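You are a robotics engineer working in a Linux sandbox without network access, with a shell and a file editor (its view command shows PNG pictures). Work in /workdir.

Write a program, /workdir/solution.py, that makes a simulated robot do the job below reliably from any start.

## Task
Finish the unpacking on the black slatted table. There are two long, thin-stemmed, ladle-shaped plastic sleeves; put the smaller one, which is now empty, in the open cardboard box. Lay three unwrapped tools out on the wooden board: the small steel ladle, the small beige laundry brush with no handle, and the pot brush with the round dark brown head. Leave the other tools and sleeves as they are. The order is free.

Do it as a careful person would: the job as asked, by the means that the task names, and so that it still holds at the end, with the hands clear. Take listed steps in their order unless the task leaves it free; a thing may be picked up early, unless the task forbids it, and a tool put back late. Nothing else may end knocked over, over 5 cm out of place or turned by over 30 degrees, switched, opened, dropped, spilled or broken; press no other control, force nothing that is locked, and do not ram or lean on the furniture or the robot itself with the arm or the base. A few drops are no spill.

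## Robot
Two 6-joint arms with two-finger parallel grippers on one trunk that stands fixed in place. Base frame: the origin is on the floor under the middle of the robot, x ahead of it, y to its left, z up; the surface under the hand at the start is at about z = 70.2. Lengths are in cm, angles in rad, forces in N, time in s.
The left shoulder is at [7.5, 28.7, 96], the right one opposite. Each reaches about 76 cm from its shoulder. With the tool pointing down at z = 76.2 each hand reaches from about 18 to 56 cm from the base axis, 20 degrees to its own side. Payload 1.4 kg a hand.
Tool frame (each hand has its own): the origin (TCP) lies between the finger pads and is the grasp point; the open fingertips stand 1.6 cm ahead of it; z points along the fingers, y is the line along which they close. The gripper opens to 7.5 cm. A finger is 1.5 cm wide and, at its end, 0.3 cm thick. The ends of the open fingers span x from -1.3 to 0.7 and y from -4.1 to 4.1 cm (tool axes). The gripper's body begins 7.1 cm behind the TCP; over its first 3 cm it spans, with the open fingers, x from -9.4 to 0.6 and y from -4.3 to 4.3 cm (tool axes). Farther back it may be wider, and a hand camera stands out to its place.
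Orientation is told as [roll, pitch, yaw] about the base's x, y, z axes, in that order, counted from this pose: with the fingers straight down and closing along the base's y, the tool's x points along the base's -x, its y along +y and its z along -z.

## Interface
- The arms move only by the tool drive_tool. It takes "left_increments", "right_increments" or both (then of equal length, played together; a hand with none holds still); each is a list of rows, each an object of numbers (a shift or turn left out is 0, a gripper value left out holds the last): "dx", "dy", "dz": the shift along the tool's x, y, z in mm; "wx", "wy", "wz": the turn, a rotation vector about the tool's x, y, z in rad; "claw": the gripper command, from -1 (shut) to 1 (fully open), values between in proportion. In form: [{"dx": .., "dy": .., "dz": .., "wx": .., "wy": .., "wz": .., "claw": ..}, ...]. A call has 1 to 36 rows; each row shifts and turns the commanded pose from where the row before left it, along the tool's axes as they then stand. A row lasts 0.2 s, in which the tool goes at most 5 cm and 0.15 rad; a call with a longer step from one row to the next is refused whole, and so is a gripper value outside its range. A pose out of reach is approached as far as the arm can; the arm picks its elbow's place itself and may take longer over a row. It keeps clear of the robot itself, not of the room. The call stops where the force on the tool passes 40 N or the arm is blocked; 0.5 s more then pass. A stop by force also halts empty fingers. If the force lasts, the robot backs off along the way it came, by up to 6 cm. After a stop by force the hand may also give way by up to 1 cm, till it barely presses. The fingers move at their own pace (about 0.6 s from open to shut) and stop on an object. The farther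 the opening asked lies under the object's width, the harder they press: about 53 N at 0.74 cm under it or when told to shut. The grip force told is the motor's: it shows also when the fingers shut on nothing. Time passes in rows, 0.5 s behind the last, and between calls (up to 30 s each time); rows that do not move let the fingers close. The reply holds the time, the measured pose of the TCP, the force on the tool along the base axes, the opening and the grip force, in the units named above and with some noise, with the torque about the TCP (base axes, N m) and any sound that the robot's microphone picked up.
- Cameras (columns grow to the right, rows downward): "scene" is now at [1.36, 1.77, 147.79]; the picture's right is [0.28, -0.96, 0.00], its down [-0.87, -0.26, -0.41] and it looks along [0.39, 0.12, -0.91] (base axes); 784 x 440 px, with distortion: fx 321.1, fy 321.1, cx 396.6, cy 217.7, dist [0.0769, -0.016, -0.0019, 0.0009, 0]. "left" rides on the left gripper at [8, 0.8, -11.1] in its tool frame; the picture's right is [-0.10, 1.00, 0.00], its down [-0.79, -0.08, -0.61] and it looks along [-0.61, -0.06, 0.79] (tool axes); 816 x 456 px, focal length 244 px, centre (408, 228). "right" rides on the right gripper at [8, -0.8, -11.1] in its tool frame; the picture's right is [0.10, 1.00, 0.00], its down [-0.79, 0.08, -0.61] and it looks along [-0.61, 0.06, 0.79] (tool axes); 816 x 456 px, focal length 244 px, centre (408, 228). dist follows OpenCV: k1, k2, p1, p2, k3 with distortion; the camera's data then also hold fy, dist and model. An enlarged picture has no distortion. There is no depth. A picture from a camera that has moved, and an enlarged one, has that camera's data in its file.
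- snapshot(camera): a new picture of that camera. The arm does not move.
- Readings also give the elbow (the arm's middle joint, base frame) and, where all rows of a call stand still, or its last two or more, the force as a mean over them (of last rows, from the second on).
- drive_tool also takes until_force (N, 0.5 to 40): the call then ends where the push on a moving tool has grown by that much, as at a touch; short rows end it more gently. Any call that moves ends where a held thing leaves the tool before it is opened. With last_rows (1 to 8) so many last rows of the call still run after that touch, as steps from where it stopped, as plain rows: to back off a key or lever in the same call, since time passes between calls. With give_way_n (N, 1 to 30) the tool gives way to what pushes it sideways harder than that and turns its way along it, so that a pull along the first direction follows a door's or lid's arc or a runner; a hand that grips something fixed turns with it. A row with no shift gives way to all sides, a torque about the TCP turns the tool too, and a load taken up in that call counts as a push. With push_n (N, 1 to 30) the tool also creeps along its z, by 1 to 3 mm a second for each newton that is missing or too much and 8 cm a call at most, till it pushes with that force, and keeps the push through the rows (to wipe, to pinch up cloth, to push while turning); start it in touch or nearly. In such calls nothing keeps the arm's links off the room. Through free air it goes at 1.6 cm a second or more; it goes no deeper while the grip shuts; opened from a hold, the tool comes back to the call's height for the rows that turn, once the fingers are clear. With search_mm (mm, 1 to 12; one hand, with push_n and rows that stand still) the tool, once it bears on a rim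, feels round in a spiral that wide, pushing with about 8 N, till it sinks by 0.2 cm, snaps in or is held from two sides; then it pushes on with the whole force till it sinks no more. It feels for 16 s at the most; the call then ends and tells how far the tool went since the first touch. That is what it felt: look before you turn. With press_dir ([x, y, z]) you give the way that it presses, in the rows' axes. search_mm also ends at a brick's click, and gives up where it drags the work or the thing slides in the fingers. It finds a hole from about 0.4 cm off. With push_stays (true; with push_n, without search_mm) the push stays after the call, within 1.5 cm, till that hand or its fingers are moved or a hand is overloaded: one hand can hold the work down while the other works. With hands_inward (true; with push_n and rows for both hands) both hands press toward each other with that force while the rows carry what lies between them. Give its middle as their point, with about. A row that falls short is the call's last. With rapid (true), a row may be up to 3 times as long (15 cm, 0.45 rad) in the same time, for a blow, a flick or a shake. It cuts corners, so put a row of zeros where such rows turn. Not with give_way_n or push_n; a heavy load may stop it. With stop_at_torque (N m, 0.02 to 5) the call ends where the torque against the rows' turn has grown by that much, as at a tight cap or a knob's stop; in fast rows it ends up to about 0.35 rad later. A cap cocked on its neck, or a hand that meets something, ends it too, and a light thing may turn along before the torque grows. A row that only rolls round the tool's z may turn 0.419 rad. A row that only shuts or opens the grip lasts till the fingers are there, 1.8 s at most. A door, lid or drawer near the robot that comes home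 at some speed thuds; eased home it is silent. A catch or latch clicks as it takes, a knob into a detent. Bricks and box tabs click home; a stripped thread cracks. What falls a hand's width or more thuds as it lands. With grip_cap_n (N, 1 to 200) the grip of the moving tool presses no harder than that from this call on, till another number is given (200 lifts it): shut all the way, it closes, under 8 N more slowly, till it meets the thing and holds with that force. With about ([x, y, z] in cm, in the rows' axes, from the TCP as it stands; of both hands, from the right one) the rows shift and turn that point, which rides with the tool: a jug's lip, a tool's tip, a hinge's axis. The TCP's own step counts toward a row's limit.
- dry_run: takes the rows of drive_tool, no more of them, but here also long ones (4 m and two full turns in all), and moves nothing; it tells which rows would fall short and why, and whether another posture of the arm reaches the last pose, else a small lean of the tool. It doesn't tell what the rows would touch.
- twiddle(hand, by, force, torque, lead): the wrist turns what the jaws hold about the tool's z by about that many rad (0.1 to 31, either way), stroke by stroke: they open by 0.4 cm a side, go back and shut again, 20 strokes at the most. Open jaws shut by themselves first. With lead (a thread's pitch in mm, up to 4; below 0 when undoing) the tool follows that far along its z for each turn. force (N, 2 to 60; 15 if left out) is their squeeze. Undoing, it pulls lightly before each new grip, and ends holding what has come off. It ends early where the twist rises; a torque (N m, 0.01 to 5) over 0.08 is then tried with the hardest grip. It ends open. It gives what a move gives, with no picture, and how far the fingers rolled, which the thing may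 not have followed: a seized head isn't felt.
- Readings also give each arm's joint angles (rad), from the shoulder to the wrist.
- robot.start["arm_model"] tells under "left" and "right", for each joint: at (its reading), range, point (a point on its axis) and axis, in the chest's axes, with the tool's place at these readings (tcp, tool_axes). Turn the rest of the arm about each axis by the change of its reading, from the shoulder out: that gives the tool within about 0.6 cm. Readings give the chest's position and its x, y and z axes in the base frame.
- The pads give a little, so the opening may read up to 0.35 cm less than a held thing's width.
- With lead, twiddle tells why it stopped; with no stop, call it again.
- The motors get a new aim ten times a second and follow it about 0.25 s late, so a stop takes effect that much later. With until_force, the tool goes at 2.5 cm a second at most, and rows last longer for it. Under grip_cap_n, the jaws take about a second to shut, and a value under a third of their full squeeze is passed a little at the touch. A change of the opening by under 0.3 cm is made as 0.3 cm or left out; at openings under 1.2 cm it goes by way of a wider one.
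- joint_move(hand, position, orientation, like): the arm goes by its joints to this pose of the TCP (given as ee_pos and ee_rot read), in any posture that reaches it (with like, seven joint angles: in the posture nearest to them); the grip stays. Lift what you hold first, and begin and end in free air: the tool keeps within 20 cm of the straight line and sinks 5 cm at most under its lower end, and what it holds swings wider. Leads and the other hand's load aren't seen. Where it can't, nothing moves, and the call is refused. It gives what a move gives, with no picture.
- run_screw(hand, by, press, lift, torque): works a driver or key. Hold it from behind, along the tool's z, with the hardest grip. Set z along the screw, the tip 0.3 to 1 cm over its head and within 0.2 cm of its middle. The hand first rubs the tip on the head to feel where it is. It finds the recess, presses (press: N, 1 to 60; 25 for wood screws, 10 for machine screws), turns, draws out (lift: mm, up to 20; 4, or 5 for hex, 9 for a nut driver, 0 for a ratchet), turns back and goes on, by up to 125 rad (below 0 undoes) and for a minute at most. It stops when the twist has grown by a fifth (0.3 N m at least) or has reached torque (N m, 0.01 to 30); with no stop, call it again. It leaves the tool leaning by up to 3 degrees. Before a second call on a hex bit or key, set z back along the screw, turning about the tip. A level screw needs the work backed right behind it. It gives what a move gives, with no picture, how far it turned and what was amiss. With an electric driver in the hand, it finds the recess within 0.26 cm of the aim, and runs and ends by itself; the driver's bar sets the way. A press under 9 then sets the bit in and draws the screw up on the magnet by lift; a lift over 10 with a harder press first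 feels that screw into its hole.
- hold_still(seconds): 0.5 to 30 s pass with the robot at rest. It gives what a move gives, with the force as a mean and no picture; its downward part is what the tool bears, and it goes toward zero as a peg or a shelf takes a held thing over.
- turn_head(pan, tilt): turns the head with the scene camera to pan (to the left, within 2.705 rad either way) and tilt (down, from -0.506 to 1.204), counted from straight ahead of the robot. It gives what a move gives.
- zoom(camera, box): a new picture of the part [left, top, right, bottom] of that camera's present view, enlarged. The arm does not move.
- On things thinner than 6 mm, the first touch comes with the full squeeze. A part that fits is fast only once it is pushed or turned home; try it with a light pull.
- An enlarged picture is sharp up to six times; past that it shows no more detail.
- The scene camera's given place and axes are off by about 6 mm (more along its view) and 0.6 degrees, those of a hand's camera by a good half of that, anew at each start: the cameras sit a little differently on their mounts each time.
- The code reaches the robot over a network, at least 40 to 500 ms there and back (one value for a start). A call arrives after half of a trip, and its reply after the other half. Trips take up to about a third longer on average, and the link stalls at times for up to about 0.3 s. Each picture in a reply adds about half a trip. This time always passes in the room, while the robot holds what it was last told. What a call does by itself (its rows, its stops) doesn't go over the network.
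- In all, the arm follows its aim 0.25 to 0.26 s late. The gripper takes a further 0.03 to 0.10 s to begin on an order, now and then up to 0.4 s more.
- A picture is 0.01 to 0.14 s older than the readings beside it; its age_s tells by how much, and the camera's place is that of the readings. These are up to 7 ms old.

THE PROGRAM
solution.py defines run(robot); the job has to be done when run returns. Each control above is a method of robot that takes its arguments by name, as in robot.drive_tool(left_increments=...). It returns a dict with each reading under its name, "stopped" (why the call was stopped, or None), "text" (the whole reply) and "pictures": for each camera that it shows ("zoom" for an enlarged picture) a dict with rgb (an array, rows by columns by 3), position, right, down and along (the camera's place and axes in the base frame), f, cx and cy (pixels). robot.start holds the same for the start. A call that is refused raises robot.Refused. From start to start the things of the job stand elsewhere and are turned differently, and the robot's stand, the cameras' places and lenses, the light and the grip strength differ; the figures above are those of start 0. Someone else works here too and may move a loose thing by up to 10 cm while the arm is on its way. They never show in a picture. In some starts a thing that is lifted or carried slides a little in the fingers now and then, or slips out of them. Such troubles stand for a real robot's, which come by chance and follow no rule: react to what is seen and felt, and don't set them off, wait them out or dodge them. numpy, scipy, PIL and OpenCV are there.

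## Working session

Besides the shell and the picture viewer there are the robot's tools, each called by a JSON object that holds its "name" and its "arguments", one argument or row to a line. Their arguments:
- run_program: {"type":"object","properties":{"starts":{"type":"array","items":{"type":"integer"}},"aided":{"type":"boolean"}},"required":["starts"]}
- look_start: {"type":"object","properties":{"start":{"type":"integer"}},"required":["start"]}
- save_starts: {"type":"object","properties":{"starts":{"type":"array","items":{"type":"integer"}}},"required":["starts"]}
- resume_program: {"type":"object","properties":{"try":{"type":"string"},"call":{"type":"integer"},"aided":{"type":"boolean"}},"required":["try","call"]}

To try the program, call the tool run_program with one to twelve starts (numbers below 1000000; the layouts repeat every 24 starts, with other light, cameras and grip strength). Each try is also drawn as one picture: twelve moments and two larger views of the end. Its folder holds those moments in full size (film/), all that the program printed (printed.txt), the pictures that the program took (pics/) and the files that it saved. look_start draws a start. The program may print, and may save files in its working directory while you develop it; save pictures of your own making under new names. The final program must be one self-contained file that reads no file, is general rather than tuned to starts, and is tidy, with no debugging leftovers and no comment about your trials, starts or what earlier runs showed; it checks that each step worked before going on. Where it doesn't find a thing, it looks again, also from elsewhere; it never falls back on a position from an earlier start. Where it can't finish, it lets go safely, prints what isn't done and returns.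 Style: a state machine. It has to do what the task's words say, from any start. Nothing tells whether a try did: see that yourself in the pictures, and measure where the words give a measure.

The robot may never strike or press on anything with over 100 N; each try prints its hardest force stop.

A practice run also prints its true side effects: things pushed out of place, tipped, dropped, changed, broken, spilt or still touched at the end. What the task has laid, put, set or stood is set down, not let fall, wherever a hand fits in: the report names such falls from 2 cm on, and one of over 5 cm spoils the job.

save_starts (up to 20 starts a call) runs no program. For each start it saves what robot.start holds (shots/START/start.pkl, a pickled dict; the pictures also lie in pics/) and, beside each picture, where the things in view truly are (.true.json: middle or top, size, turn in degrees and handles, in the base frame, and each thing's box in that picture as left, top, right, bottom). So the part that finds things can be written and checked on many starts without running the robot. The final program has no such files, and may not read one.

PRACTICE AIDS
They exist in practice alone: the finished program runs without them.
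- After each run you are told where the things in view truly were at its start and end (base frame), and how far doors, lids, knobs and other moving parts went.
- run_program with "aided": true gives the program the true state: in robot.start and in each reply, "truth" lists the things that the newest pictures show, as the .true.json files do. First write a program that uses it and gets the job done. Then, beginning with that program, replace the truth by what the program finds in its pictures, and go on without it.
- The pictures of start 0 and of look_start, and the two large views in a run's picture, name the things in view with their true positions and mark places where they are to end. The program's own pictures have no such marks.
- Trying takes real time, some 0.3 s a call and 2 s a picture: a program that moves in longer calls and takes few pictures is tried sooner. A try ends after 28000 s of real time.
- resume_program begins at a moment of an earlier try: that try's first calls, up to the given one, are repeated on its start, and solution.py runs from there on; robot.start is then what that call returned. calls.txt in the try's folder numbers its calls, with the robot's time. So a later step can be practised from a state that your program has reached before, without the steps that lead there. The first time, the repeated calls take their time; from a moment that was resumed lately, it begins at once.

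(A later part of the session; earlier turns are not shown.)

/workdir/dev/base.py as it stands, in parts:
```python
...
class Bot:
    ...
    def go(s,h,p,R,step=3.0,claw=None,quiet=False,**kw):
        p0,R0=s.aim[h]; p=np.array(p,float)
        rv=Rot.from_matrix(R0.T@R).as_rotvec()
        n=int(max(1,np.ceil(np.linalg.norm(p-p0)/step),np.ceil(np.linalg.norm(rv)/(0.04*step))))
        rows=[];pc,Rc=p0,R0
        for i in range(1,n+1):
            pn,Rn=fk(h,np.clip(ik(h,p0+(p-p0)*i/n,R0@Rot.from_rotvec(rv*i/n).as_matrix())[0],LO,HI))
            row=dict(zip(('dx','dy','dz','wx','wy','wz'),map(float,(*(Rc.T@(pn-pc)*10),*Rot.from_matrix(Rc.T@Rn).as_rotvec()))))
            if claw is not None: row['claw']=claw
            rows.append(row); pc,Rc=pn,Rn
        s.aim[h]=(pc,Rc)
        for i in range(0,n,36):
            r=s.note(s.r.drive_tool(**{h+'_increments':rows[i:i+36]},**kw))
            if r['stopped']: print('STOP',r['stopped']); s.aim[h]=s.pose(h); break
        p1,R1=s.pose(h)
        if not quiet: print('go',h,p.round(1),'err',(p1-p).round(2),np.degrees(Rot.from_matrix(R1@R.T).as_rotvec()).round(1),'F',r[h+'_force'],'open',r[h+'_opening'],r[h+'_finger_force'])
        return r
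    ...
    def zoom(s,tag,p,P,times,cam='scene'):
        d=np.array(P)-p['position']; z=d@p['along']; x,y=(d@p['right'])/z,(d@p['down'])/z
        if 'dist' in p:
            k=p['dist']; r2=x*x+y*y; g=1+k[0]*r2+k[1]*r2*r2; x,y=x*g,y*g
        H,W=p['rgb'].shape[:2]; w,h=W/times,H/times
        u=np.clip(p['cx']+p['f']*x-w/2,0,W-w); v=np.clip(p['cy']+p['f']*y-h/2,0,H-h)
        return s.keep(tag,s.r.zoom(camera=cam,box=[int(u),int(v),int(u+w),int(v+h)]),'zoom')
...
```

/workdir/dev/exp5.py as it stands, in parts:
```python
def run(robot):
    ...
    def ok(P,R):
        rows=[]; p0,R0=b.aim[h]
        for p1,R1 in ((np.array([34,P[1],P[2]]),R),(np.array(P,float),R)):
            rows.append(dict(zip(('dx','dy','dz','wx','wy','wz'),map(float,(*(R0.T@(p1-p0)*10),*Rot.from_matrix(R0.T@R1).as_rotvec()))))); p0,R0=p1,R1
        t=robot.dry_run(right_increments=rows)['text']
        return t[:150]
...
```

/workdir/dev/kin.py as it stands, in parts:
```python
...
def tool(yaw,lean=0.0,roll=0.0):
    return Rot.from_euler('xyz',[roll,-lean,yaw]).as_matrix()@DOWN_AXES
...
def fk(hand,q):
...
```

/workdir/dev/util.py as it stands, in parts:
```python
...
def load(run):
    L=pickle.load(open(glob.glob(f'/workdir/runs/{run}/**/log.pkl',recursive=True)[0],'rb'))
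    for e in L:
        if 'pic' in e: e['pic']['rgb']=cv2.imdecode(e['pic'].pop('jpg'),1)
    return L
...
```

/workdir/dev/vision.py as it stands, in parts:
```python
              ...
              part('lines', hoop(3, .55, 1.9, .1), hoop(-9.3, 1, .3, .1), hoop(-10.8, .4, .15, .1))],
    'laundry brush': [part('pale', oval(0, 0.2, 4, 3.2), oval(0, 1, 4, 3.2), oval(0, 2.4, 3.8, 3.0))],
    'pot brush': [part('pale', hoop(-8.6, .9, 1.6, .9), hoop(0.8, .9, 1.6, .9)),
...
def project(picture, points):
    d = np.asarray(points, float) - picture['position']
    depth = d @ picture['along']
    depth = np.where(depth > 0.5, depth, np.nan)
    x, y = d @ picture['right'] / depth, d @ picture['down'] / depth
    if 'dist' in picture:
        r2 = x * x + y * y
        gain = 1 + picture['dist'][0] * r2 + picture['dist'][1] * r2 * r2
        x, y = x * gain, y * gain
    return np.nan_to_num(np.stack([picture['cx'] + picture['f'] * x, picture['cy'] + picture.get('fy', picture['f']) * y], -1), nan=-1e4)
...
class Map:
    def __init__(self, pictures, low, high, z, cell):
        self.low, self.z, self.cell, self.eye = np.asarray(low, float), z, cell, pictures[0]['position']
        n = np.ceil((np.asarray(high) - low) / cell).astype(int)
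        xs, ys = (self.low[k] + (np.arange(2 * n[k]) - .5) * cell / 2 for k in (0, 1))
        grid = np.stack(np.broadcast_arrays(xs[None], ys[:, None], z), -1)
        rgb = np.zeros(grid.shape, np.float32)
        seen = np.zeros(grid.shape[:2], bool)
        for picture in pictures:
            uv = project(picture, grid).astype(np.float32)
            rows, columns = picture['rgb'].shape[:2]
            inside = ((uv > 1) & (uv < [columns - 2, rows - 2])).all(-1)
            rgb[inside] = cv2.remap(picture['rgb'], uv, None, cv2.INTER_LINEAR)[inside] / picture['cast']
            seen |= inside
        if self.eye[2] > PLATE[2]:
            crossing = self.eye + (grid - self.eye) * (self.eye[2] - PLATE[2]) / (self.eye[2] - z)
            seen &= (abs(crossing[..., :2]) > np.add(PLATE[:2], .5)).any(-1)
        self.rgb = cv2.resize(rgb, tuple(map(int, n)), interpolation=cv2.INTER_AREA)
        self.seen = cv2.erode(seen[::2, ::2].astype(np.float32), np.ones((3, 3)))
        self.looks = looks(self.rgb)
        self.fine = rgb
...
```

```bash
cd /workdir/dev; cat > m1.py <<'E'
"""Finish the unpacking: the small sleeve goes in the box, three tools go on the board.

A state machine surveys the table, moves one thing, and surveys again until all is in place.
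Lengths are in cm and angles in rad, in the robot's base frame. A "frame" is (position, axes).
"""
from collections import Counter, namedtuple
from itertools import product

import cv2
import numpy as np
from scipy.ndimage import map_coordinates
from scipy.optimize import least_squares
from scipy.spatial.distance import cdist
from scipy.spatial.transform import Rotation

# ------------------------------------------------------------------ geometry

TABLE = 70.2
BOARD = (12.0, 8.0, 2.2)      # half length, half width, height
BOX = (15.5, 9.5, 13.0)
PLATE = (16.0, 42.0, 86.5)    # the plate that carries the arms: front edge, half width, top
UP = np.array([0.0, 0.0, 1.0])
FINGERS_DOWN = np.diag([-1.0, 1.0, -1.0])


def wrap(angle, period=2 * np.pi):
    return (angle + period / 2) % period - period / 2


def ramp(value, zero, one):
    return np.clip((value - zero) / (one - zero), 0, 1)


def turn(vector):
    return cv2.Rodrigues(np.asarray(vector, float))[0]


def turn_between(axes, goal):
    """The rotation vector, along `axes`, that turns them into `goal`."""
    return Rotation.from_matrix(axes.T @ goal).as_rotvec()


def level(yaw):
    return np.array([np.cos(yaw), np.sin(yaw), 0.0])


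def attitude(yaw, pitch):
    return turn([0, 0, yaw]) @ turn([0, -pitch, 0])


def tool_axes(heading, lean):
    """Fingers that close level and lean from straight down toward the heading."""
    return attitude(heading, lean) @ FINGERS_DOWN


def moved(frame, shift):
    return frame[0] + shift, frame[1]


class Pose(namedtuple('Pose', 'x y yaw z pitch', defaults=(TABLE, 0.0))):
    """Where a thing lies: the middle of its underside and the way its long axis points."""

    @property
    def at(self):
        return np.array([self.x, self.y, self.z])

    @property
    def axes(self):
        return attitude(self.yaw, self.pitch)

    def outward(self, points):
        return self.at + np.asarray(points) @ self.axes.T

    def inward(self, points):
        return (np.asarray(points) - self.at) @ self.axes

    def distance(self, other):
        return np.hypot(self.x - other.x, self.y - other.y)


def ride(frame, old, new):
    """Where a frame gets to if it stays fixed to a thing that goes from one pose to another."""
    return new.outward(old.inward(frame[0])), new.axes @ old.axes.T @ frame[1]


# ------------------------------------------------------------------ the things

def hoop(x, half_width, z, half_height):
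    a = np.linspace(0, 2 * np.pi, 12, endpoint=False)
    return np.column_stack([np.full(12, x), half_width * np.cos(a), z + half_height * np.sin(a)])


def oval(x, z, half_length, half_width):
    a = np.linspace(0, 2 * np.pi, 28, endpoint=False)
    return np.column_stack([x + half_length * np.cos(a), half_width * np.sin(a), np.full(28, z)])


def oblong(z, half_length, half_width):
    return np.array([[i * half_length, j * half_width, z] for i, j in product((1, -1), repeat=2)])


def part(look, *outlines):
    return look, np.vstack(outlines)


def row_of_posts(start, end, radius, top):
    count = int(np.hypot(*np.subtract(end, start)) / 1.2) + 2
    return [(x, y, radius, top) for x, y in np.linspace(start, end, count)]


def fence(half_length, half_width, radius, top):
    corners = oblong(0, half_length, half_width)[[0, 1, 3, 2, 0], :2]
    return sum((row_of_posts(a, b, radius, top) for a, b in zip(corners, corners[1:])), [])


# parts: convex pieces and how each looks; posts: the bulk as upright cylinders (x, y, radius, top);
# period: the turn after which it looks the same; cell: map resolution to search at;
# fill: how strongly its inside shows its look; sure: the least score of a real sighting.
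Model = namedtuple('Model', 'parts posts period cell fill sure')
MODELS = {
    'board': Model(
        [part('wood', oblong(0.2, 12, 8), oblong(2.05, 12, 8))],
        fence(11, 7, 1, 2.2) + row_of_posts((-5, 0), (5, 0), 6.5, 2.2),
        np.pi, 0.8, 0.6, 0.55),
    'box': Model(
        [part('wood', oblong(0, 15.3, 9.3), oblong(13, 15.5, 9.5),
              oblong(4.2, 17.4, 9.3), oblong(4.2, 15.3, 11.35))],
        fence(15.3, 9.3, 0.4, 13) + fence(16, 10, 0.5, 10.5) + fence(16.8, 10.8, 0.6, 7),
        np.pi, 0.8, 0.7, 0.55),
    'cup': Model(
        [part('pale', oval(0, 11.2, 4.5, 4.5)),
         part('any', oval(0, 0, 3.1, 3.1), oval(0, 11.2, 4.5, 4.5))],
        [(0, 0, 4.5, 11.2)],
        0.1, 0.4, 0.8, 0.55),
    'sleeve': Model(
        [part('white', hoop(-11.4, 3.5, 1, 1), hoop(-6.3, 3.5, 1.5, 1.5), hoop(-3.8, 1.7, 0.9, 0.9)),
         part('white', hoop(-3.8, 1.6, 0.8, 0.8), hoop(11.2, 1.6, 0.7, 0.7))],
        [(-7.7, 0, 3.8, 3.3)] + fence(0, 0, 0, 0)[:0] + row_of_posts((-4, 0), (9.7, 0), 1.6, 1.6)
        + [(-10.4, y, 1, 3.3) for y in (-2.6, 2.6)],
        2 * np.pi, 0.4, 0.8, 0.6),
    'ladle': Model(
        [part('rings', oval(7.8, 2.4, 3.05, 3.05)),
         part('lines', hoop(5, 0.75, 2.2, 0.1), hoop(3, 0.55, 1.9, 0.1)),
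         part('lines', hoop(3, 0.55, 1.9, 0.1), hoop(-9.3, 1, 0.3, 0.1), hoop(-10.8, 0.4, 0.15, 0.1))],
        [(7.8, 0, 3.05, 2.8)] + row_of_posts((4, 0), (-3, 0), 0.7, 2.2) + row_of_posts((-4, 0), (-9.9, 0), 1, 1.3),
        2 * np.pi, 0.28, None, 0.42),
    'laundry brush': Model(
        [part('pale', oval(0, 0.2, 4, 3.2), oval(0, 1, 4, 3.2), oval(0, 2.4, 3.8, 3))],
        [(x, 0, 3.15, 2.4) for x in (-0.9, 0.9)],
        np.pi, 0.4, 0.6, 0.63),
    'pot brush': Model(
        [part('pale', hoop(-8.6, 0.9, 1.6, 0.9), hoop(0.8, 0.9, 1.6, 0.9)),
         part('dark', oval(4.7, 0.6, 3.5, 3.5), oval(4.7, 1.6, 4, 4), oval(4.7, 2.6, 3.5, 3.5))],
        [(4.7, 0, 4, 3.3)] + row_of_posts((-7.8, 0), (0, 0), 0.95, 2.5),
        2 * np.pi, 0.4, 0.6, 0.45),
}

# places: where along it the fingers may close, best first; height: of the TCP over its underside;
# skews: by how much the fingers may be off square; opening and release: finger gaps to take it and to
# let it go; force: the squeeze; widths: the gaps at which it is held.
Grip = namedtuple('Grip', 'places height skews opening release force widths')
GRIPS = {
    'laundry brush': Grip((0,), 2.2, (0, -0.2, 0.2), 7.5, 7.5, 25, (5.6, 7.1)),
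    'ladle': Grip((2.2, 0.5), 2.1, (0,), 4.5, 3.2, 30, (0.6, 2.5)),
    'sleeve': Grip((-1, 1.5), 2.0, (0,), 5.2, 4.8, 8, (0.06, 3.6)),
    'pot brush': Grip((-3.5, -4.8, -6.2), 2.0, (0,), 3.9, 3.4, 40, (1.3, 2.5)),
}
TOOLS = ('laundry brush', 'ladle', 'pot brush')
PROPPED = dict(z=TABLE + 2.9, pitch=0.3)    # the pot brush with its head on another brush


def posts_of(name, pose):
    """A thing's bulk in the base frame, as rows of x, y, radius, top."""
    posts = np.array(MODELS[name].posts, float)
    tops = pose.outward(posts[:, [0, 1, 3]])
    return np.column_stack([tops[:, :2], posts[:, 2], tops[:, 2]])


def inset(name, pose, holder, size):
    """How far a thing stays inside the outline of the board or box; below zero it sticks out."""
    posts = posts_of(name, pose)
    inside = np.subtract(size[:2], abs(holder.inward(posts[:, [0, 1, 3]])[:, :2]))
    return (inside.min(1) - posts[:, 2]).min()


def gap(posts, others):
    return (cdist(posts[:, :2], others[:, :2]) - posts[:, 2:3] - others[:, 2]).min()


E
sed -i 's/ + fence(0, 0, 0, 0)\[:0\]//' m1.py
cat > m2.py <<'E'
# ------------------------------------------------------------------ vision

def project(picture, points):
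    offset = np.asarray(points, float) - picture['position']
    depth = offset @ picture['along']
    depth = np.where(depth > 0.5, depth, np.nan)
    x, y = offset @ picture['right'] / depth, offset @ picture['down'] / depth
    if picture.get('dist') is not None:
        r2 = x * x + y * y
        gain = 1 + picture['dist'][0] * r2 + picture['dist'][1] * r2 * r2
        x, y = x * gain, y * gain
    pixels = [picture['cx'] + picture['f'] * x, picture['cy'] + picture.get('fy', picture['f']) * y]
    return np.nan_to_num(np.stack(pixels, -1), nan=-1e4)


def flatten(eye, points, z):
    """Where the sight lines through the points meet the level z."""
    drop = np.maximum(eye[2] - points[..., 2:], 1)
    return eye[:2] + (points[..., :2] - eye[:2]) * (eye[2] - z) / drop


def reposed(picture, pivot, rotation, shift):
    """The same picture with its camera turned about a pivot and shifted."""
    camera = {key: rotation @ picture[key] for key in ('right', 'down', 'along')}
    return {**picture, **camera, 'position': pivot + rotation @ (picture['position'] - pivot) + shift}


def colour_cast(rgb):
    """The camera's tint, from the dark greys that fill most of any view."""
    pixels = rgb[::4, ::4].reshape(-1, 3).astype(np.float32)
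    value = pixels.mean(1)
    grey = (value > 15) & (value < 60) & (np.ptp(pixels, axis=1) < 0.35 * value)
    return np.median(pixels[grey] / value[grey, None], 0) if grey.sum() > 50 else np.ones(3, np.float32)


def looks(rgb):
    """How much each pixel looks like each material, from 0 to 1."""
    red, green, blue = np.moveaxis(rgb, -1, 0)
    value = rgb.mean(-1)
    warm = (red - blue) / (red + blue + 6)
    brown = ramp(abs(2 * green - red - blue) / (red + blue + 6), 0.24, 0.14)
    plain = ramp(warm, 0.24, 0.15)
    bright = ramp(np.log(value + 8), np.log(28), np.log(170))
    return {'wood': ramp(warm, 0.08, 0.26) * brown,
            'dark': ramp(warm, 0.15, 0.33) * brown * ramp(value, 85, 55),
            'white': ramp(value, 70, 170) * plain,
            'pale': bright * plain,
            'any': bright}


def slope(image, blur):
    """The gradient as complex numbers, about 1 long at a step from 0 to 1."""
    image = cv2.GaussianBlur(image.astype(np.float32), (0, 0), blur)
    return (cv2.Scharr(image, -1, 1, 0) + 1j * cv2.Scharr(image, -1, 0, 1)) * np.float32(blur / 12.8)


def fill_hull(image, points, value):
    cv2.fillConvexPoly(image, cv2.convexHull(np.round(points).astype(np.int32)), value)


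class Map:
    """Pictures from one viewpoint, laid flat on the level z; columns run along x, rows along y."""

    FAINTEST = {'rings': 0.1, 'lines': 0.035}    # steel has no colour of its own, only edges

    def __init__(self, pictures, low, high, z, cell):
        self.low, self.z, self.cell, self.eye = np.asarray(low, float), z, cell, pictures[0]['position']
        self.size = tuple(int(n) for n in np.ceil((high - self.low) / cell))
        xs, ys = (self.low[k] + (np.arange(2 * self.size[k]) - 0.5) * cell / 2 for k in (0, 1))
        grid = np.stack(np.broadcast_arrays(xs[None], ys[:, None], z), -1)
        self.fine = np.zeros(grid.shape, np.float32)
        seen = np.zeros(grid.shape[:2], bool)
        for picture in pictures:
            pixels = project(picture, grid).astype(np.float32)
            shown = cv2.remap(picture['clear'], pixels, None, cv2.INTER_LINEAR) == 255
            self.fine[shown] = cv2.remap(picture['rgb'], pixels, None, cv2.INTER_LINEAR)[shown] / picture['cast']
            seen |= shown
        if self.eye[2] > PLATE[2]:
            seen &= (abs(flatten(self.eye, grid, PLATE[2])) > np.add(PLATE[:2], 0.5)).any(-1)
        self.seen = cv2.erode(seen[::2, ::2].astype(np.float32), np.ones((3, 3)))
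        self.rgb = self.shrink(self.fine)
        self.looks = looks(self.rgb)

    def shrink(self, image):
        return cv2.resize(image, self.size, interpolation=cv2.INTER_AREA)

    def cells(self, points):
        return (flatten(self.eye, points, self.z) - self.low) / self.cell

    def edges(self, look, blur):
        """Edge directions at even strength; doubled in angle where either side may be the brighter."""
        if look in self.looks:
            step = slope(self.looks[look], blur)
            return step * self.seen / np.hypot(abs(step), 0.12)
        step = slope(np.log(self.fine.max(-1) + 12), 0.6) ** 2
        real, imaginary, energy = (cv2.GaussianBlur(self.shrink(k), (0, 0), 0.6 * blur)
                                   for k in (step.real, step.imag, abs(step)))
        return (real + 1j * imaginary) * self.seen / (energy + self.FAINTEST[look] ** 2)

    def stencils(self, name, pose):
        """The thing's silhouette for each of its looks, and the cell in them that marks its place."""
        outlines = [(look, self.cells(pose.outward(points))) for look, points in MODELS[name].parts]
        origin = np.round((pose.at[:2] - self.low) / self.cell)
        every = np.vstack([outline for _, outline in outlines] + [origin])
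        corner = np.floor(every.min(0)) - 5
        size = tuple(int(n) for n in np.ceil(every.max(0)) + 5 - corner)
        masks = {look: np.zeros((4 * size[1], 4 * size[0]), np.float32) for look, _ in outlines}
        for look, outline in outlines:
            fill_hull(masks[look], (outline - corner) * 4 + 1.5, 1.0)
        masks = {look: cv2.resize(mask, size, interpolation=cv2.INTER_AREA) for look, mask in masks.items()}
        return masks, tuple(int(n) for n in origin - corner)

    def likeness(self, name, pose, edges, blur):
        """How well the silhouette fits with the thing shifted to each cell, from 0 to 1."""
        masks, anchor = self.stencils(name, pose)

        def overlap(image, stencil):
            return cv2.filter2D(image, -1, stencil, anchor=anchor, borderType=cv2.BORDER_CONSTANT)

        score = 1
        for look, mask in masks.items():
            if look == 'rings':
                mask = ramp(cv2.distanceTransform(np.uint8(mask > 0.3), cv2.DIST_L2, 5) * self.cell, 0, 1.3)
            rim = slope(mask, blur)
            length = abs(rim)
            if look in self.looks:
                shown = np.maximum(overlap(self.seen, mask), 0.5 * mask.sum())
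                score = score * ramp(overlap(self.looks[look] * self.seen, mask) / shown, 0, MODELS[name].fill)
            else:
                rim = rim * rim / (length + 1e-6)
            fit = overlap(edges[look].real, rim.real) + overlap(edges[look].imag, rim.imag)
            shown = np.maximum(overlap(self.seen, length), (0.45 if look == 'lines' else 0.7) * length.sum())
            score = score * np.maximum(fit, 0) / shown
        return score ** (1 / len(masks))

    def match(self, name, guess, yaws, reach, count=1, blur=1.0):
        """The best fitting poses within reach of a guess, as (score, pose)."""
        edges = {look: self.edges(look, blur) for look, _ in MODELS[name].parts}
        scores = np.array([self.likeness(name, guess._replace(yaw=yaw), edges, blur) for yaw in yaws])
        origin = np.round((guess.at[:2] - self.low) / self.cell)
        dy, dx = (np.indices(scores.shape[1:]) - origin[::-1, None, None]) * self.cell
        best = np.where(np.hypot(dx, dy) <= reach, scores.max(0), -1)
        found = []
        for _ in range(count):
            k = np.unravel_index(best.argmax(), best.shape)
            yaw = wrap(yaws[scores[:, k[0], k[1]].argmax()])
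            found.append((float(best[k]), guess._replace(x=guess.x + dx[k], y=guess.y + dy[k], yaw=yaw)))
            best[np.hypot(dx - dx[k], dy - dy[k]) < 4] = -1
        return found


def corners_of(name):
    return np.vstack([points for _, points in MODELS[name].parts])


def map_around(pictures, name, pose, margin, cell):
    points = pose.outward(corners_of(name))
    z = points[:, 2].mean()
    outline = np.vstack([flatten(pictures[0]['position'], points, z), pose.at[:2]])
    low, high = np.maximum(outline.min(0), pose.at[:2] - 35), np.minimum(outline.max(0), pose.at[:2] + 35)
    return Map(pictures, low - margin, high + margin, z, cell)


def refine(pictures, name, pose):
    """The best fit close to a pose, as (score, pose)."""
    scale = 1.5 if name in ('board', 'box') else 1
    spread = {'laundry brush': 3, 'cup': 0}.get(name, 1)
    for cell, reach, blur, turns in ((0.25, 2.5, 1, range(-12, 13, 3)), (0.1, 0.6, 1.5, range(-3, 4))):
        view = map_around(pictures, name, pose, reach + 3, cell * scale)
        yaws = np.unique(pose.yaw + np.radians(turns) * spread)
        score, pose = view.match(name, pose, yaws, reach, blur=blur)[0]
    return score, pose


def hunt(pictures, name, guess, reach):
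    """The likeliest poses, turned any way, within reach of a guess."""
    model = MODELS[name]
    view = map_around(pictures, name, guess, reach + 8, model.cell)
    yaws = np.arange(0, model.period, 0.35 if name == 'laundry brush' else 0.105)
    return [pose for _, pose in view.match(name, guess, yaws, reach, count=4)]


def outline_edges(picture, name, pose, search):
    """Points on the outline of the board or box (in its own frame), the pixels where the wood
    really ends near each, and the outline's normals there."""
    corners = corners_of(name)
    flat = flatten(picture['position'], pose.outward(corners), pose.z)
    hull = corners[cv2.convexHull(flat.astype(np.float32), returnPoints=False)[:, 0]]
    sides = [(a, b) for a, b in zip(hull, np.roll(hull, -1, 0)) if np.linalg.norm((b - a)[:2]) > 12]
    points = np.vstack([np.linspace(0.9 * a + 0.1 * b, 0.1 * a + 0.9 * b, 30) for a, b in sides])
    tangents = np.repeat([b - a for a, b in sides], 30, 0)
    pixels = project(picture, pose.outward(points))
    normals = (project(picture, pose.outward(points + 0.01 * tangents)) - pixels) @ [[0, 1], [-1, 0]]
    normals /= np.linalg.norm(normals, axis=1, keepdims=True) + 1e-9
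    steps = np.arange(-search, search + 0.1, 0.25)
    lines = pixels[:, None] + steps[:, None] * normals[:, None]
    warmth, clear = sample_warmth(picture, lines)
    fall = -np.gradient(warmth, axis=1)
    good = clear.all(1) & (fall.max(1) > 1.5)
    return points[good], lines[np.arange(len(lines)), fall.argmax(1)][good], normals[good]


def sample_warmth(picture, pixels):
    """Red less blue at the pixels, and whether nothing of the robot covers them."""
    rgb = cv2.GaussianBlur(picture['rgb'] / picture['cast'], (0, 0), 0.7)
    where = [pixels[..., 1], pixels[..., 0]]
    return (map_coordinates(rgb[..., 0] - rgb[..., 2], where, order=1),
            map_coordinates(picture['clear'], where, order=0) > 0)


def midway_of_fingers(picture, frame, opening):
    """How far to the side the middle between the fingertips shows against wood; 0 if it doesn't."""
    ys = np.arange(0, opening / 2 + 1, 0.02)
    ends = []
    for side in (1, -1):
        line = frame[0] + np.column_stack([0 * ys - 0.6, side * ys, 0 * ys + 1.6]) @ frame[1].T
        warmth = sample_warmth(picture, project(picture, line))[0]
        wood = np.median(warmth[ys < opening / 2 - 0.8])
        ends.append(ys[np.argmax(warmth < wood / 2)] if wood > 12 else 0)
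    return (ends[0] - ends[1]) / 2 if abs(sum(ends) - opening) < 0.8 else 0.0


E
cat > m3.py <<'E'
# ------------------------------------------------------------------ the robot

class Interrupted(Exception):
    """A move was stopped, or a step turned out not to have worked."""


class Arm:
    """One arm: its kinematics, the offset between its readings and its real hand, and its moves.

    Joint frames (`read`, `aim`, `forward`) are in the robot's own reckoning; all others are real.
    """

    LINKS = (26.4, 25.22, 7.39)
    STRAIGHT = 0.2403                           # the elbow's reading with the arm stretched
    TCP = np.array([4.4, 0.0, 16.65])           # from the wrist, in tool axes
    LOW = np.array([-2.5, -1.5, 0.38, -1.5, -1.45, -2.02])
    HIGH = np.array([2.5, 2.0, 3.0, 1.5, 1.45, 2.02])

    def __init__(self, robot, hand):
        self.robot, self.hand = robot, hand
        self.side = 1 if hand == 'left' else -1
        self.shoulder = np.array([6.0, 30.0 * self.side, 96.0])
        self.twist = np.zeros(3)                # how the hand is really turned, in the wrist's axes
        self.shift = np.array([0, 0, -0.35])    # and how it is really shifted
        self.mount = 0.0                        # how far sideways its camera really sits
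        self.note(robot.start)
        self.aim = self.read

    def note(self, reply):
        rotation = Rotation.from_euler('xyz', reply[self.hand + '_ee_rot']).as_matrix()
        self.read = np.array(reply[self.hand + '_ee_pos'], float), rotation @ FINGERS_DOWN
        self.opening = reply[self.hand + '_opening']

    # -- kinematics

    def forward(self, joints):
        swing, shoulder, elbow, wrist, sideways, roll = joints
        out = level(swing)
        tilts = shoulder, shoulder + elbow - self.STRAIGHT, shoulder + elbow + wrist
        links = sum(n * (np.sin(t) * out + np.cos(t) * UP) for n, t in zip(self.LINKS, tilts))
        axes = turn([0, 0, swing]) @ turn([0, tilts[2], 0]) @ turn([-sideways, 0, 0]) @ turn([0, 0, roll])
        return self.shoulder + 2 * out + links + axes @ self.TCP, axes

    def inverse(self, frame):
        """The joints for a frame, the elbow stretched at most, and the reach that is to spare."""
        upper, fore, last = self.LINKS
        wrist = frame[0] - frame[1] @ self.TCP - self.shoulder
        swing = np.arctan2(wrist[1], wrist[0])
        axes = turn([0, 0, -swing]) @ frame[1]
        tilt = np.arctan2(axes[0, 2], axes[2, 2]) % (2 * np.pi)
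        sideways = np.arcsin(np.clip(axes[1, 2], -1, 1))
        out, up = np.hypot(*wrist[:2]) - 2 - last * np.sin(tilt), wrist[2] - last * np.cos(tilt)
        span = np.hypot(out, up)
        cosine = (span ** 2 - upper ** 2 - fore ** 2) / (2 * upper * fore)
        bend = np.arccos(np.clip(cosine, -1, np.cos(self.LOW[2] - self.STRAIGHT)))
        shoulder = np.arctan2(out, up) - np.arctan2(fore * np.sin(bend), upper + fore * np.cos(bend))
        elbow = bend + self.STRAIGHT
        roll = np.arctan2(-axes[1, 0], axes[1, 1]) * -1
        return np.array([swing, shoulder, elbow, tilt - shoulder - elbow, sideways, roll]), upper + fore - span

    def nearest(self, frame):
        return np.clip(self.inverse(frame)[0], self.LOW, self.HIGH)

    def skew(self, frame, twist):
        return turn(turn([0, 0, -self.inverse(frame)[0][5]]) @ twist)

    def real(self, frame):
        return frame[0] + self.shift, frame[1] @ self.skew(frame, self.twist)

    def reckoned(self, frame):
        return frame[0] - self.shift, frame[1] @ self.skew(frame, -self.twist)

    @property
    def frame(self):
        return self.real(self.read)

    def ease(self, frame):
        """How comfortably the hand reaches a frame: 1 with room to spare, 0 at a limit."""
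        joints, spare = self.inverse(self.reckoned(frame))
        leeway = np.minimum(self.HIGH - joints, joints - self.LOW)
        leeway[2] = self.HIGH[2] - joints[2]
        return min(1.0, spare / 2.0, (leeway.min() - 0.05) / 0.2)

    def stance(self, swing):
        """The joints with the hand held high over the table."""
        return np.array([swing, 0, 1.7, 1.1, 0, 0])

    # -- moves

    def drive(self, rows, **options):
        for k in range(0, len(rows), 36):
            reply = self.robot.drive_tool(**{self.hand + '_increments': rows[k:k + 36]}, **options)
            self.note(reply)
            if reply['stopped'] or np.linalg.norm(self.read[0] - self.aim[0]) > 6 and k + 36 >= len(rows):
                self.aim = self.read
                raise Interrupted(reply['stopped'] or 'the %s arm fell short' % self.hand)

    def follow(self, path, pace):
        """Go through a list of joint positions at about `pace` cm a row."""
        path = np.array([self.nearest(self.aim)] + list(path))
        frames = [self.forward(joints) for joints in path]
        lengths = [max(np.linalg.norm(b[0] - a[0]), 30 * np.linalg.norm(turn_between(a[1], b[1])), 20 * step)
                   for a, b, step in zip(frames, frames[1:], abs(np.diff(path, axis=0)).max(1))]
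        along = np.cumsum([0] + lengths)
        count = int(along[-1] / pace * 1.2) + 1
        even = np.arange(1, count + 1) / count
        rows = []
        for s in along[-1] * (even - 0.2 * np.sin(2 * np.pi * even) / (2 * np.pi)):
            goal = self.forward([np.interp(s, along, column) for column in path.T])
            step = [*self.aim[1].T @ (goal[0] - self.aim[0]) * 10, *turn_between(self.aim[1], goal[1])]
            rows.append(dict(zip(('dx', 'dy', 'dz', 'wx', 'wy', 'wz'), map(float, step))))
            self.aim = goal
        self.drive(rows)

    def line(self, start, shift, rotation=(0, 0, 0)):
        """The joints along a straight move from a joint frame, as far as the arm reaches."""
        count = int(max(np.linalg.norm(shift), 15 * np.linalg.norm(rotation))) + 1
        return [self.nearest((start[0] + np.multiply(shift, s), turn(np.multiply(rotation, s)) @ start[1]))
                for s in np.arange(1, count + 1) / count]

    def nudge(self, shift, rotation=(0, 0, 0), pace=0.8):
        self.follow(self.line(self.aim, shift, rotation), pace)

    def settle(self, goal, tries=3, within=0.15, firm=99.0):
        """Bring the hand to a nearby frame, making up for the joints' give; `firm` limits each step down."""
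        for _ in range(tries):
            position, axes = self.frame
            shift, rotation = goal[0] - position, axes @ turn_between(axes, goal[1])
            if max(np.linalg.norm(shift), 8 * np.linalg.norm(rotation)) < within:
                break
            shift[2] = max(shift[2], -firm)
            self.nudge(shift, rotation)

    def open(self, width):
        self.drive([{'claw': float(np.clip(width / 3.75 - 1, -1, 1))}])

    def shut(self, force):
        self.drive([{'claw': -1.0}] * 3, grip_cap_n=force)

    def unfold(self):
        """Rise from a low posture by the robot's own planner, which knows its body."""
        self.aim = self.forward(self.stance(self.inverse(self.read)[0][0]))
        orientation = Rotation.from_matrix(self.aim[1] @ FINGERS_DOWN).as_euler('xyz')
        self.note(self.robot.joint_move(hand=self.hand, position=self.aim[0].tolist(),
                                        orientation=orientation.tolist()))

    # -- camera

    def raw_picture(self):
        picture = camera_picture(self.robot.snapshot(camera=self.hand), self.hand)
        picture['cast'] = colour_cast(picture['rgb'])
        half = self.opening / 2
        body = [(x, y, z) for x in (0.6, -4) for y in (-5.5, 5.5) for z in (-6.6, -12)]
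        fingers = [[(0.5, s * half, 1.7), (0.5, s * (half + 0.5), 1.7), (-1.4, s * (half - 0.2), 1.7),
                    (0.7, s * (half + 3.2), -6.2), (0.7, s * (half - 0.2), -7), (-6, s * (half - 0.2), -6)]
                   for s in (1, -1)]
        for piece in [body] + fingers:
            fill_hull(picture['clear'], project(picture, self.read[0] + np.array(piece) @ self.read[1].T), 0)
        return picture

    def corrected(self, picture, read):
        position, axes = self.real(read)
        return reposed(picture, read[0], axes @ read[1].T, position - read[0] + self.mount * axes[:, 1])

    def picture(self):
        return self.corrected(self.raw_picture(), self.read)


def camera_picture(reply, key):
    picture = dict(reply['pictures'][key])
    picture.update({k: np.array(picture[k], float) for k in ('position', 'right', 'down', 'along')})
    picture['clear'] = np.full(picture['rgb'].shape[:2], 255, np.uint8)
    return picture


class Head:
    """The scene camera and the offset of its mount."""

    TILT = 1.0

    def __init__(self, robot):
        self.robot = robot
        self.offset = np.zeros(6)    # shift and turn, along the picture's right, down and view
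        self.pan = self.wide = None

    def face(self, pan):
        self.pan = float(pan)
        self.robot.turn_head(pan=self.pan, tilt=self.TILT)

    def raw_overview(self):
        self.wide = camera_picture(self.robot.snapshot(camera='scene'), 'scene')
        self.wide['cast'] = colour_cast(self.wide['rgb'])
        return self.wide

    def raw_close_up(self, point):
        size = np.array(self.wide['rgb'].shape[1::-1])
        box = size * 0.88 * self.wide['f'] / size[0]
        corner = np.clip(project(self.wide, point) - box / 2, 0, size - box)
        reply = self.robot.zoom(camera='scene', box=[int(n) for n in (*corner, *corner + box)])
        return {**camera_picture(reply, 'zoom'), 'cast': self.wide['cast']}

    def corrected(self, picture):
        axes = np.column_stack([self.wide[k] for k in ('right', 'down', 'along')])
        return reposed(picture, picture['position'], turn(axes @ self.offset[3:]), axes @ self.offset[:3])

    def close_up(self, point):
        return self.corrected(self.raw_close_up(point))

    def pictures(self):
        """The whole view, and the reachable part of it enlarged."""
        overview = self.corrected(self.raw_overview())
        tiles = [turn([0, 0, self.pan]) @ [x, y, TABLE] for x in (70, 36) for y in (23, -19)]
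        return [overview] + [self.close_up(point) for point in tiles]


def calibrate(head, arms, poses, shots):
    """Find the offsets of the head camera and the hands that make all their pictures agree.

    `poses` holds the board and the box; each shot is (owner, name, raw picture, arm reading, pose
    as first seen in it). Returns the poses that go with the offsets.
    """
    spread = np.r_[0.35, 0.35, 0.7, [0.007] * 3, np.tile([0.3, 0.3, 0.3, 0.05, 0.05, 0.05], 2), [30.0] * 6]
    start = np.r_[np.zeros(6), np.tile([0, 0, -0.35, 0, 0, 0], 2), np.ravel([p[:3] for p in poses.values()])]

    def adopt(values):
        head.offset = values[:6]
        for arm, own in zip(arms, values[6:18].reshape(2, 6)):
            arm.shift, arm.twist = own[:3], own[3:]
        pictures = [head.corrected(picture) if owner is head else owner.corrected(picture, read)
                    for owner, _, picture, read, _ in shots]
        return pictures, {name: Pose(*place) for name, place in zip(poses, values[18:].reshape(2, 3))}

    def misfits(values, edges):
        pictures, places = adopt(values)
        off = [((project(picture, places[shot[1]].outward(points)) - pixels) * normals).sum(1)
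               for picture, shot, (points, pixels, normals) in zip(pictures, shots, edges)]
        off = np.concatenate(off)
        softened = np.sign(off) * search / 4 * np.sqrt(np.log1p((4 * off / search) ** 2))
        return np.r_[softened / 3, (values - start) / spread]

    values = start
    for search in (18, 10, 5, 3):
        pictures, places = adopt(values)
        edges = [outline_edges(picture, name, first if values is start else places[name], search)
                 for picture, (_, name, _, _, first) in zip(pictures, shots)]
        values = least_squares(misfits, values, args=(edges,), x_scale=np.minimum(spread, 0.3)).x
    return adopt(values)[1]


E
cat m1.py m2.py m3.py > m.py; python - <<'E'
import m, kin, numpy as np, pickle
class R: start=pickle.load(open('../shots/0/start.pkl','rb'))
rng=np.random.default_rng(0)
for h in('left','right'):
    a=m.Arm(R,h); w=0
    for _ in range(200):
        q=rng.uniform([-1.5,0,.5,0,-1,-2],[1.5,1,2,1,1,2]); f=a.forward(q); g=kin.fk(h,q)
        w=max(w,abs(f[0]-g[0]).max(),abs(f[1]-g[1]).max(),abs(a.inverse(f)[0]-q).max())
    print(w)
print(abs(m.tool_axes(.3,.5)-kin.tool(.3,.5)).max())
E
```

```text
5.684341886080802e-14
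2.842170943040401e-14
3.3306690738754696e-16
```

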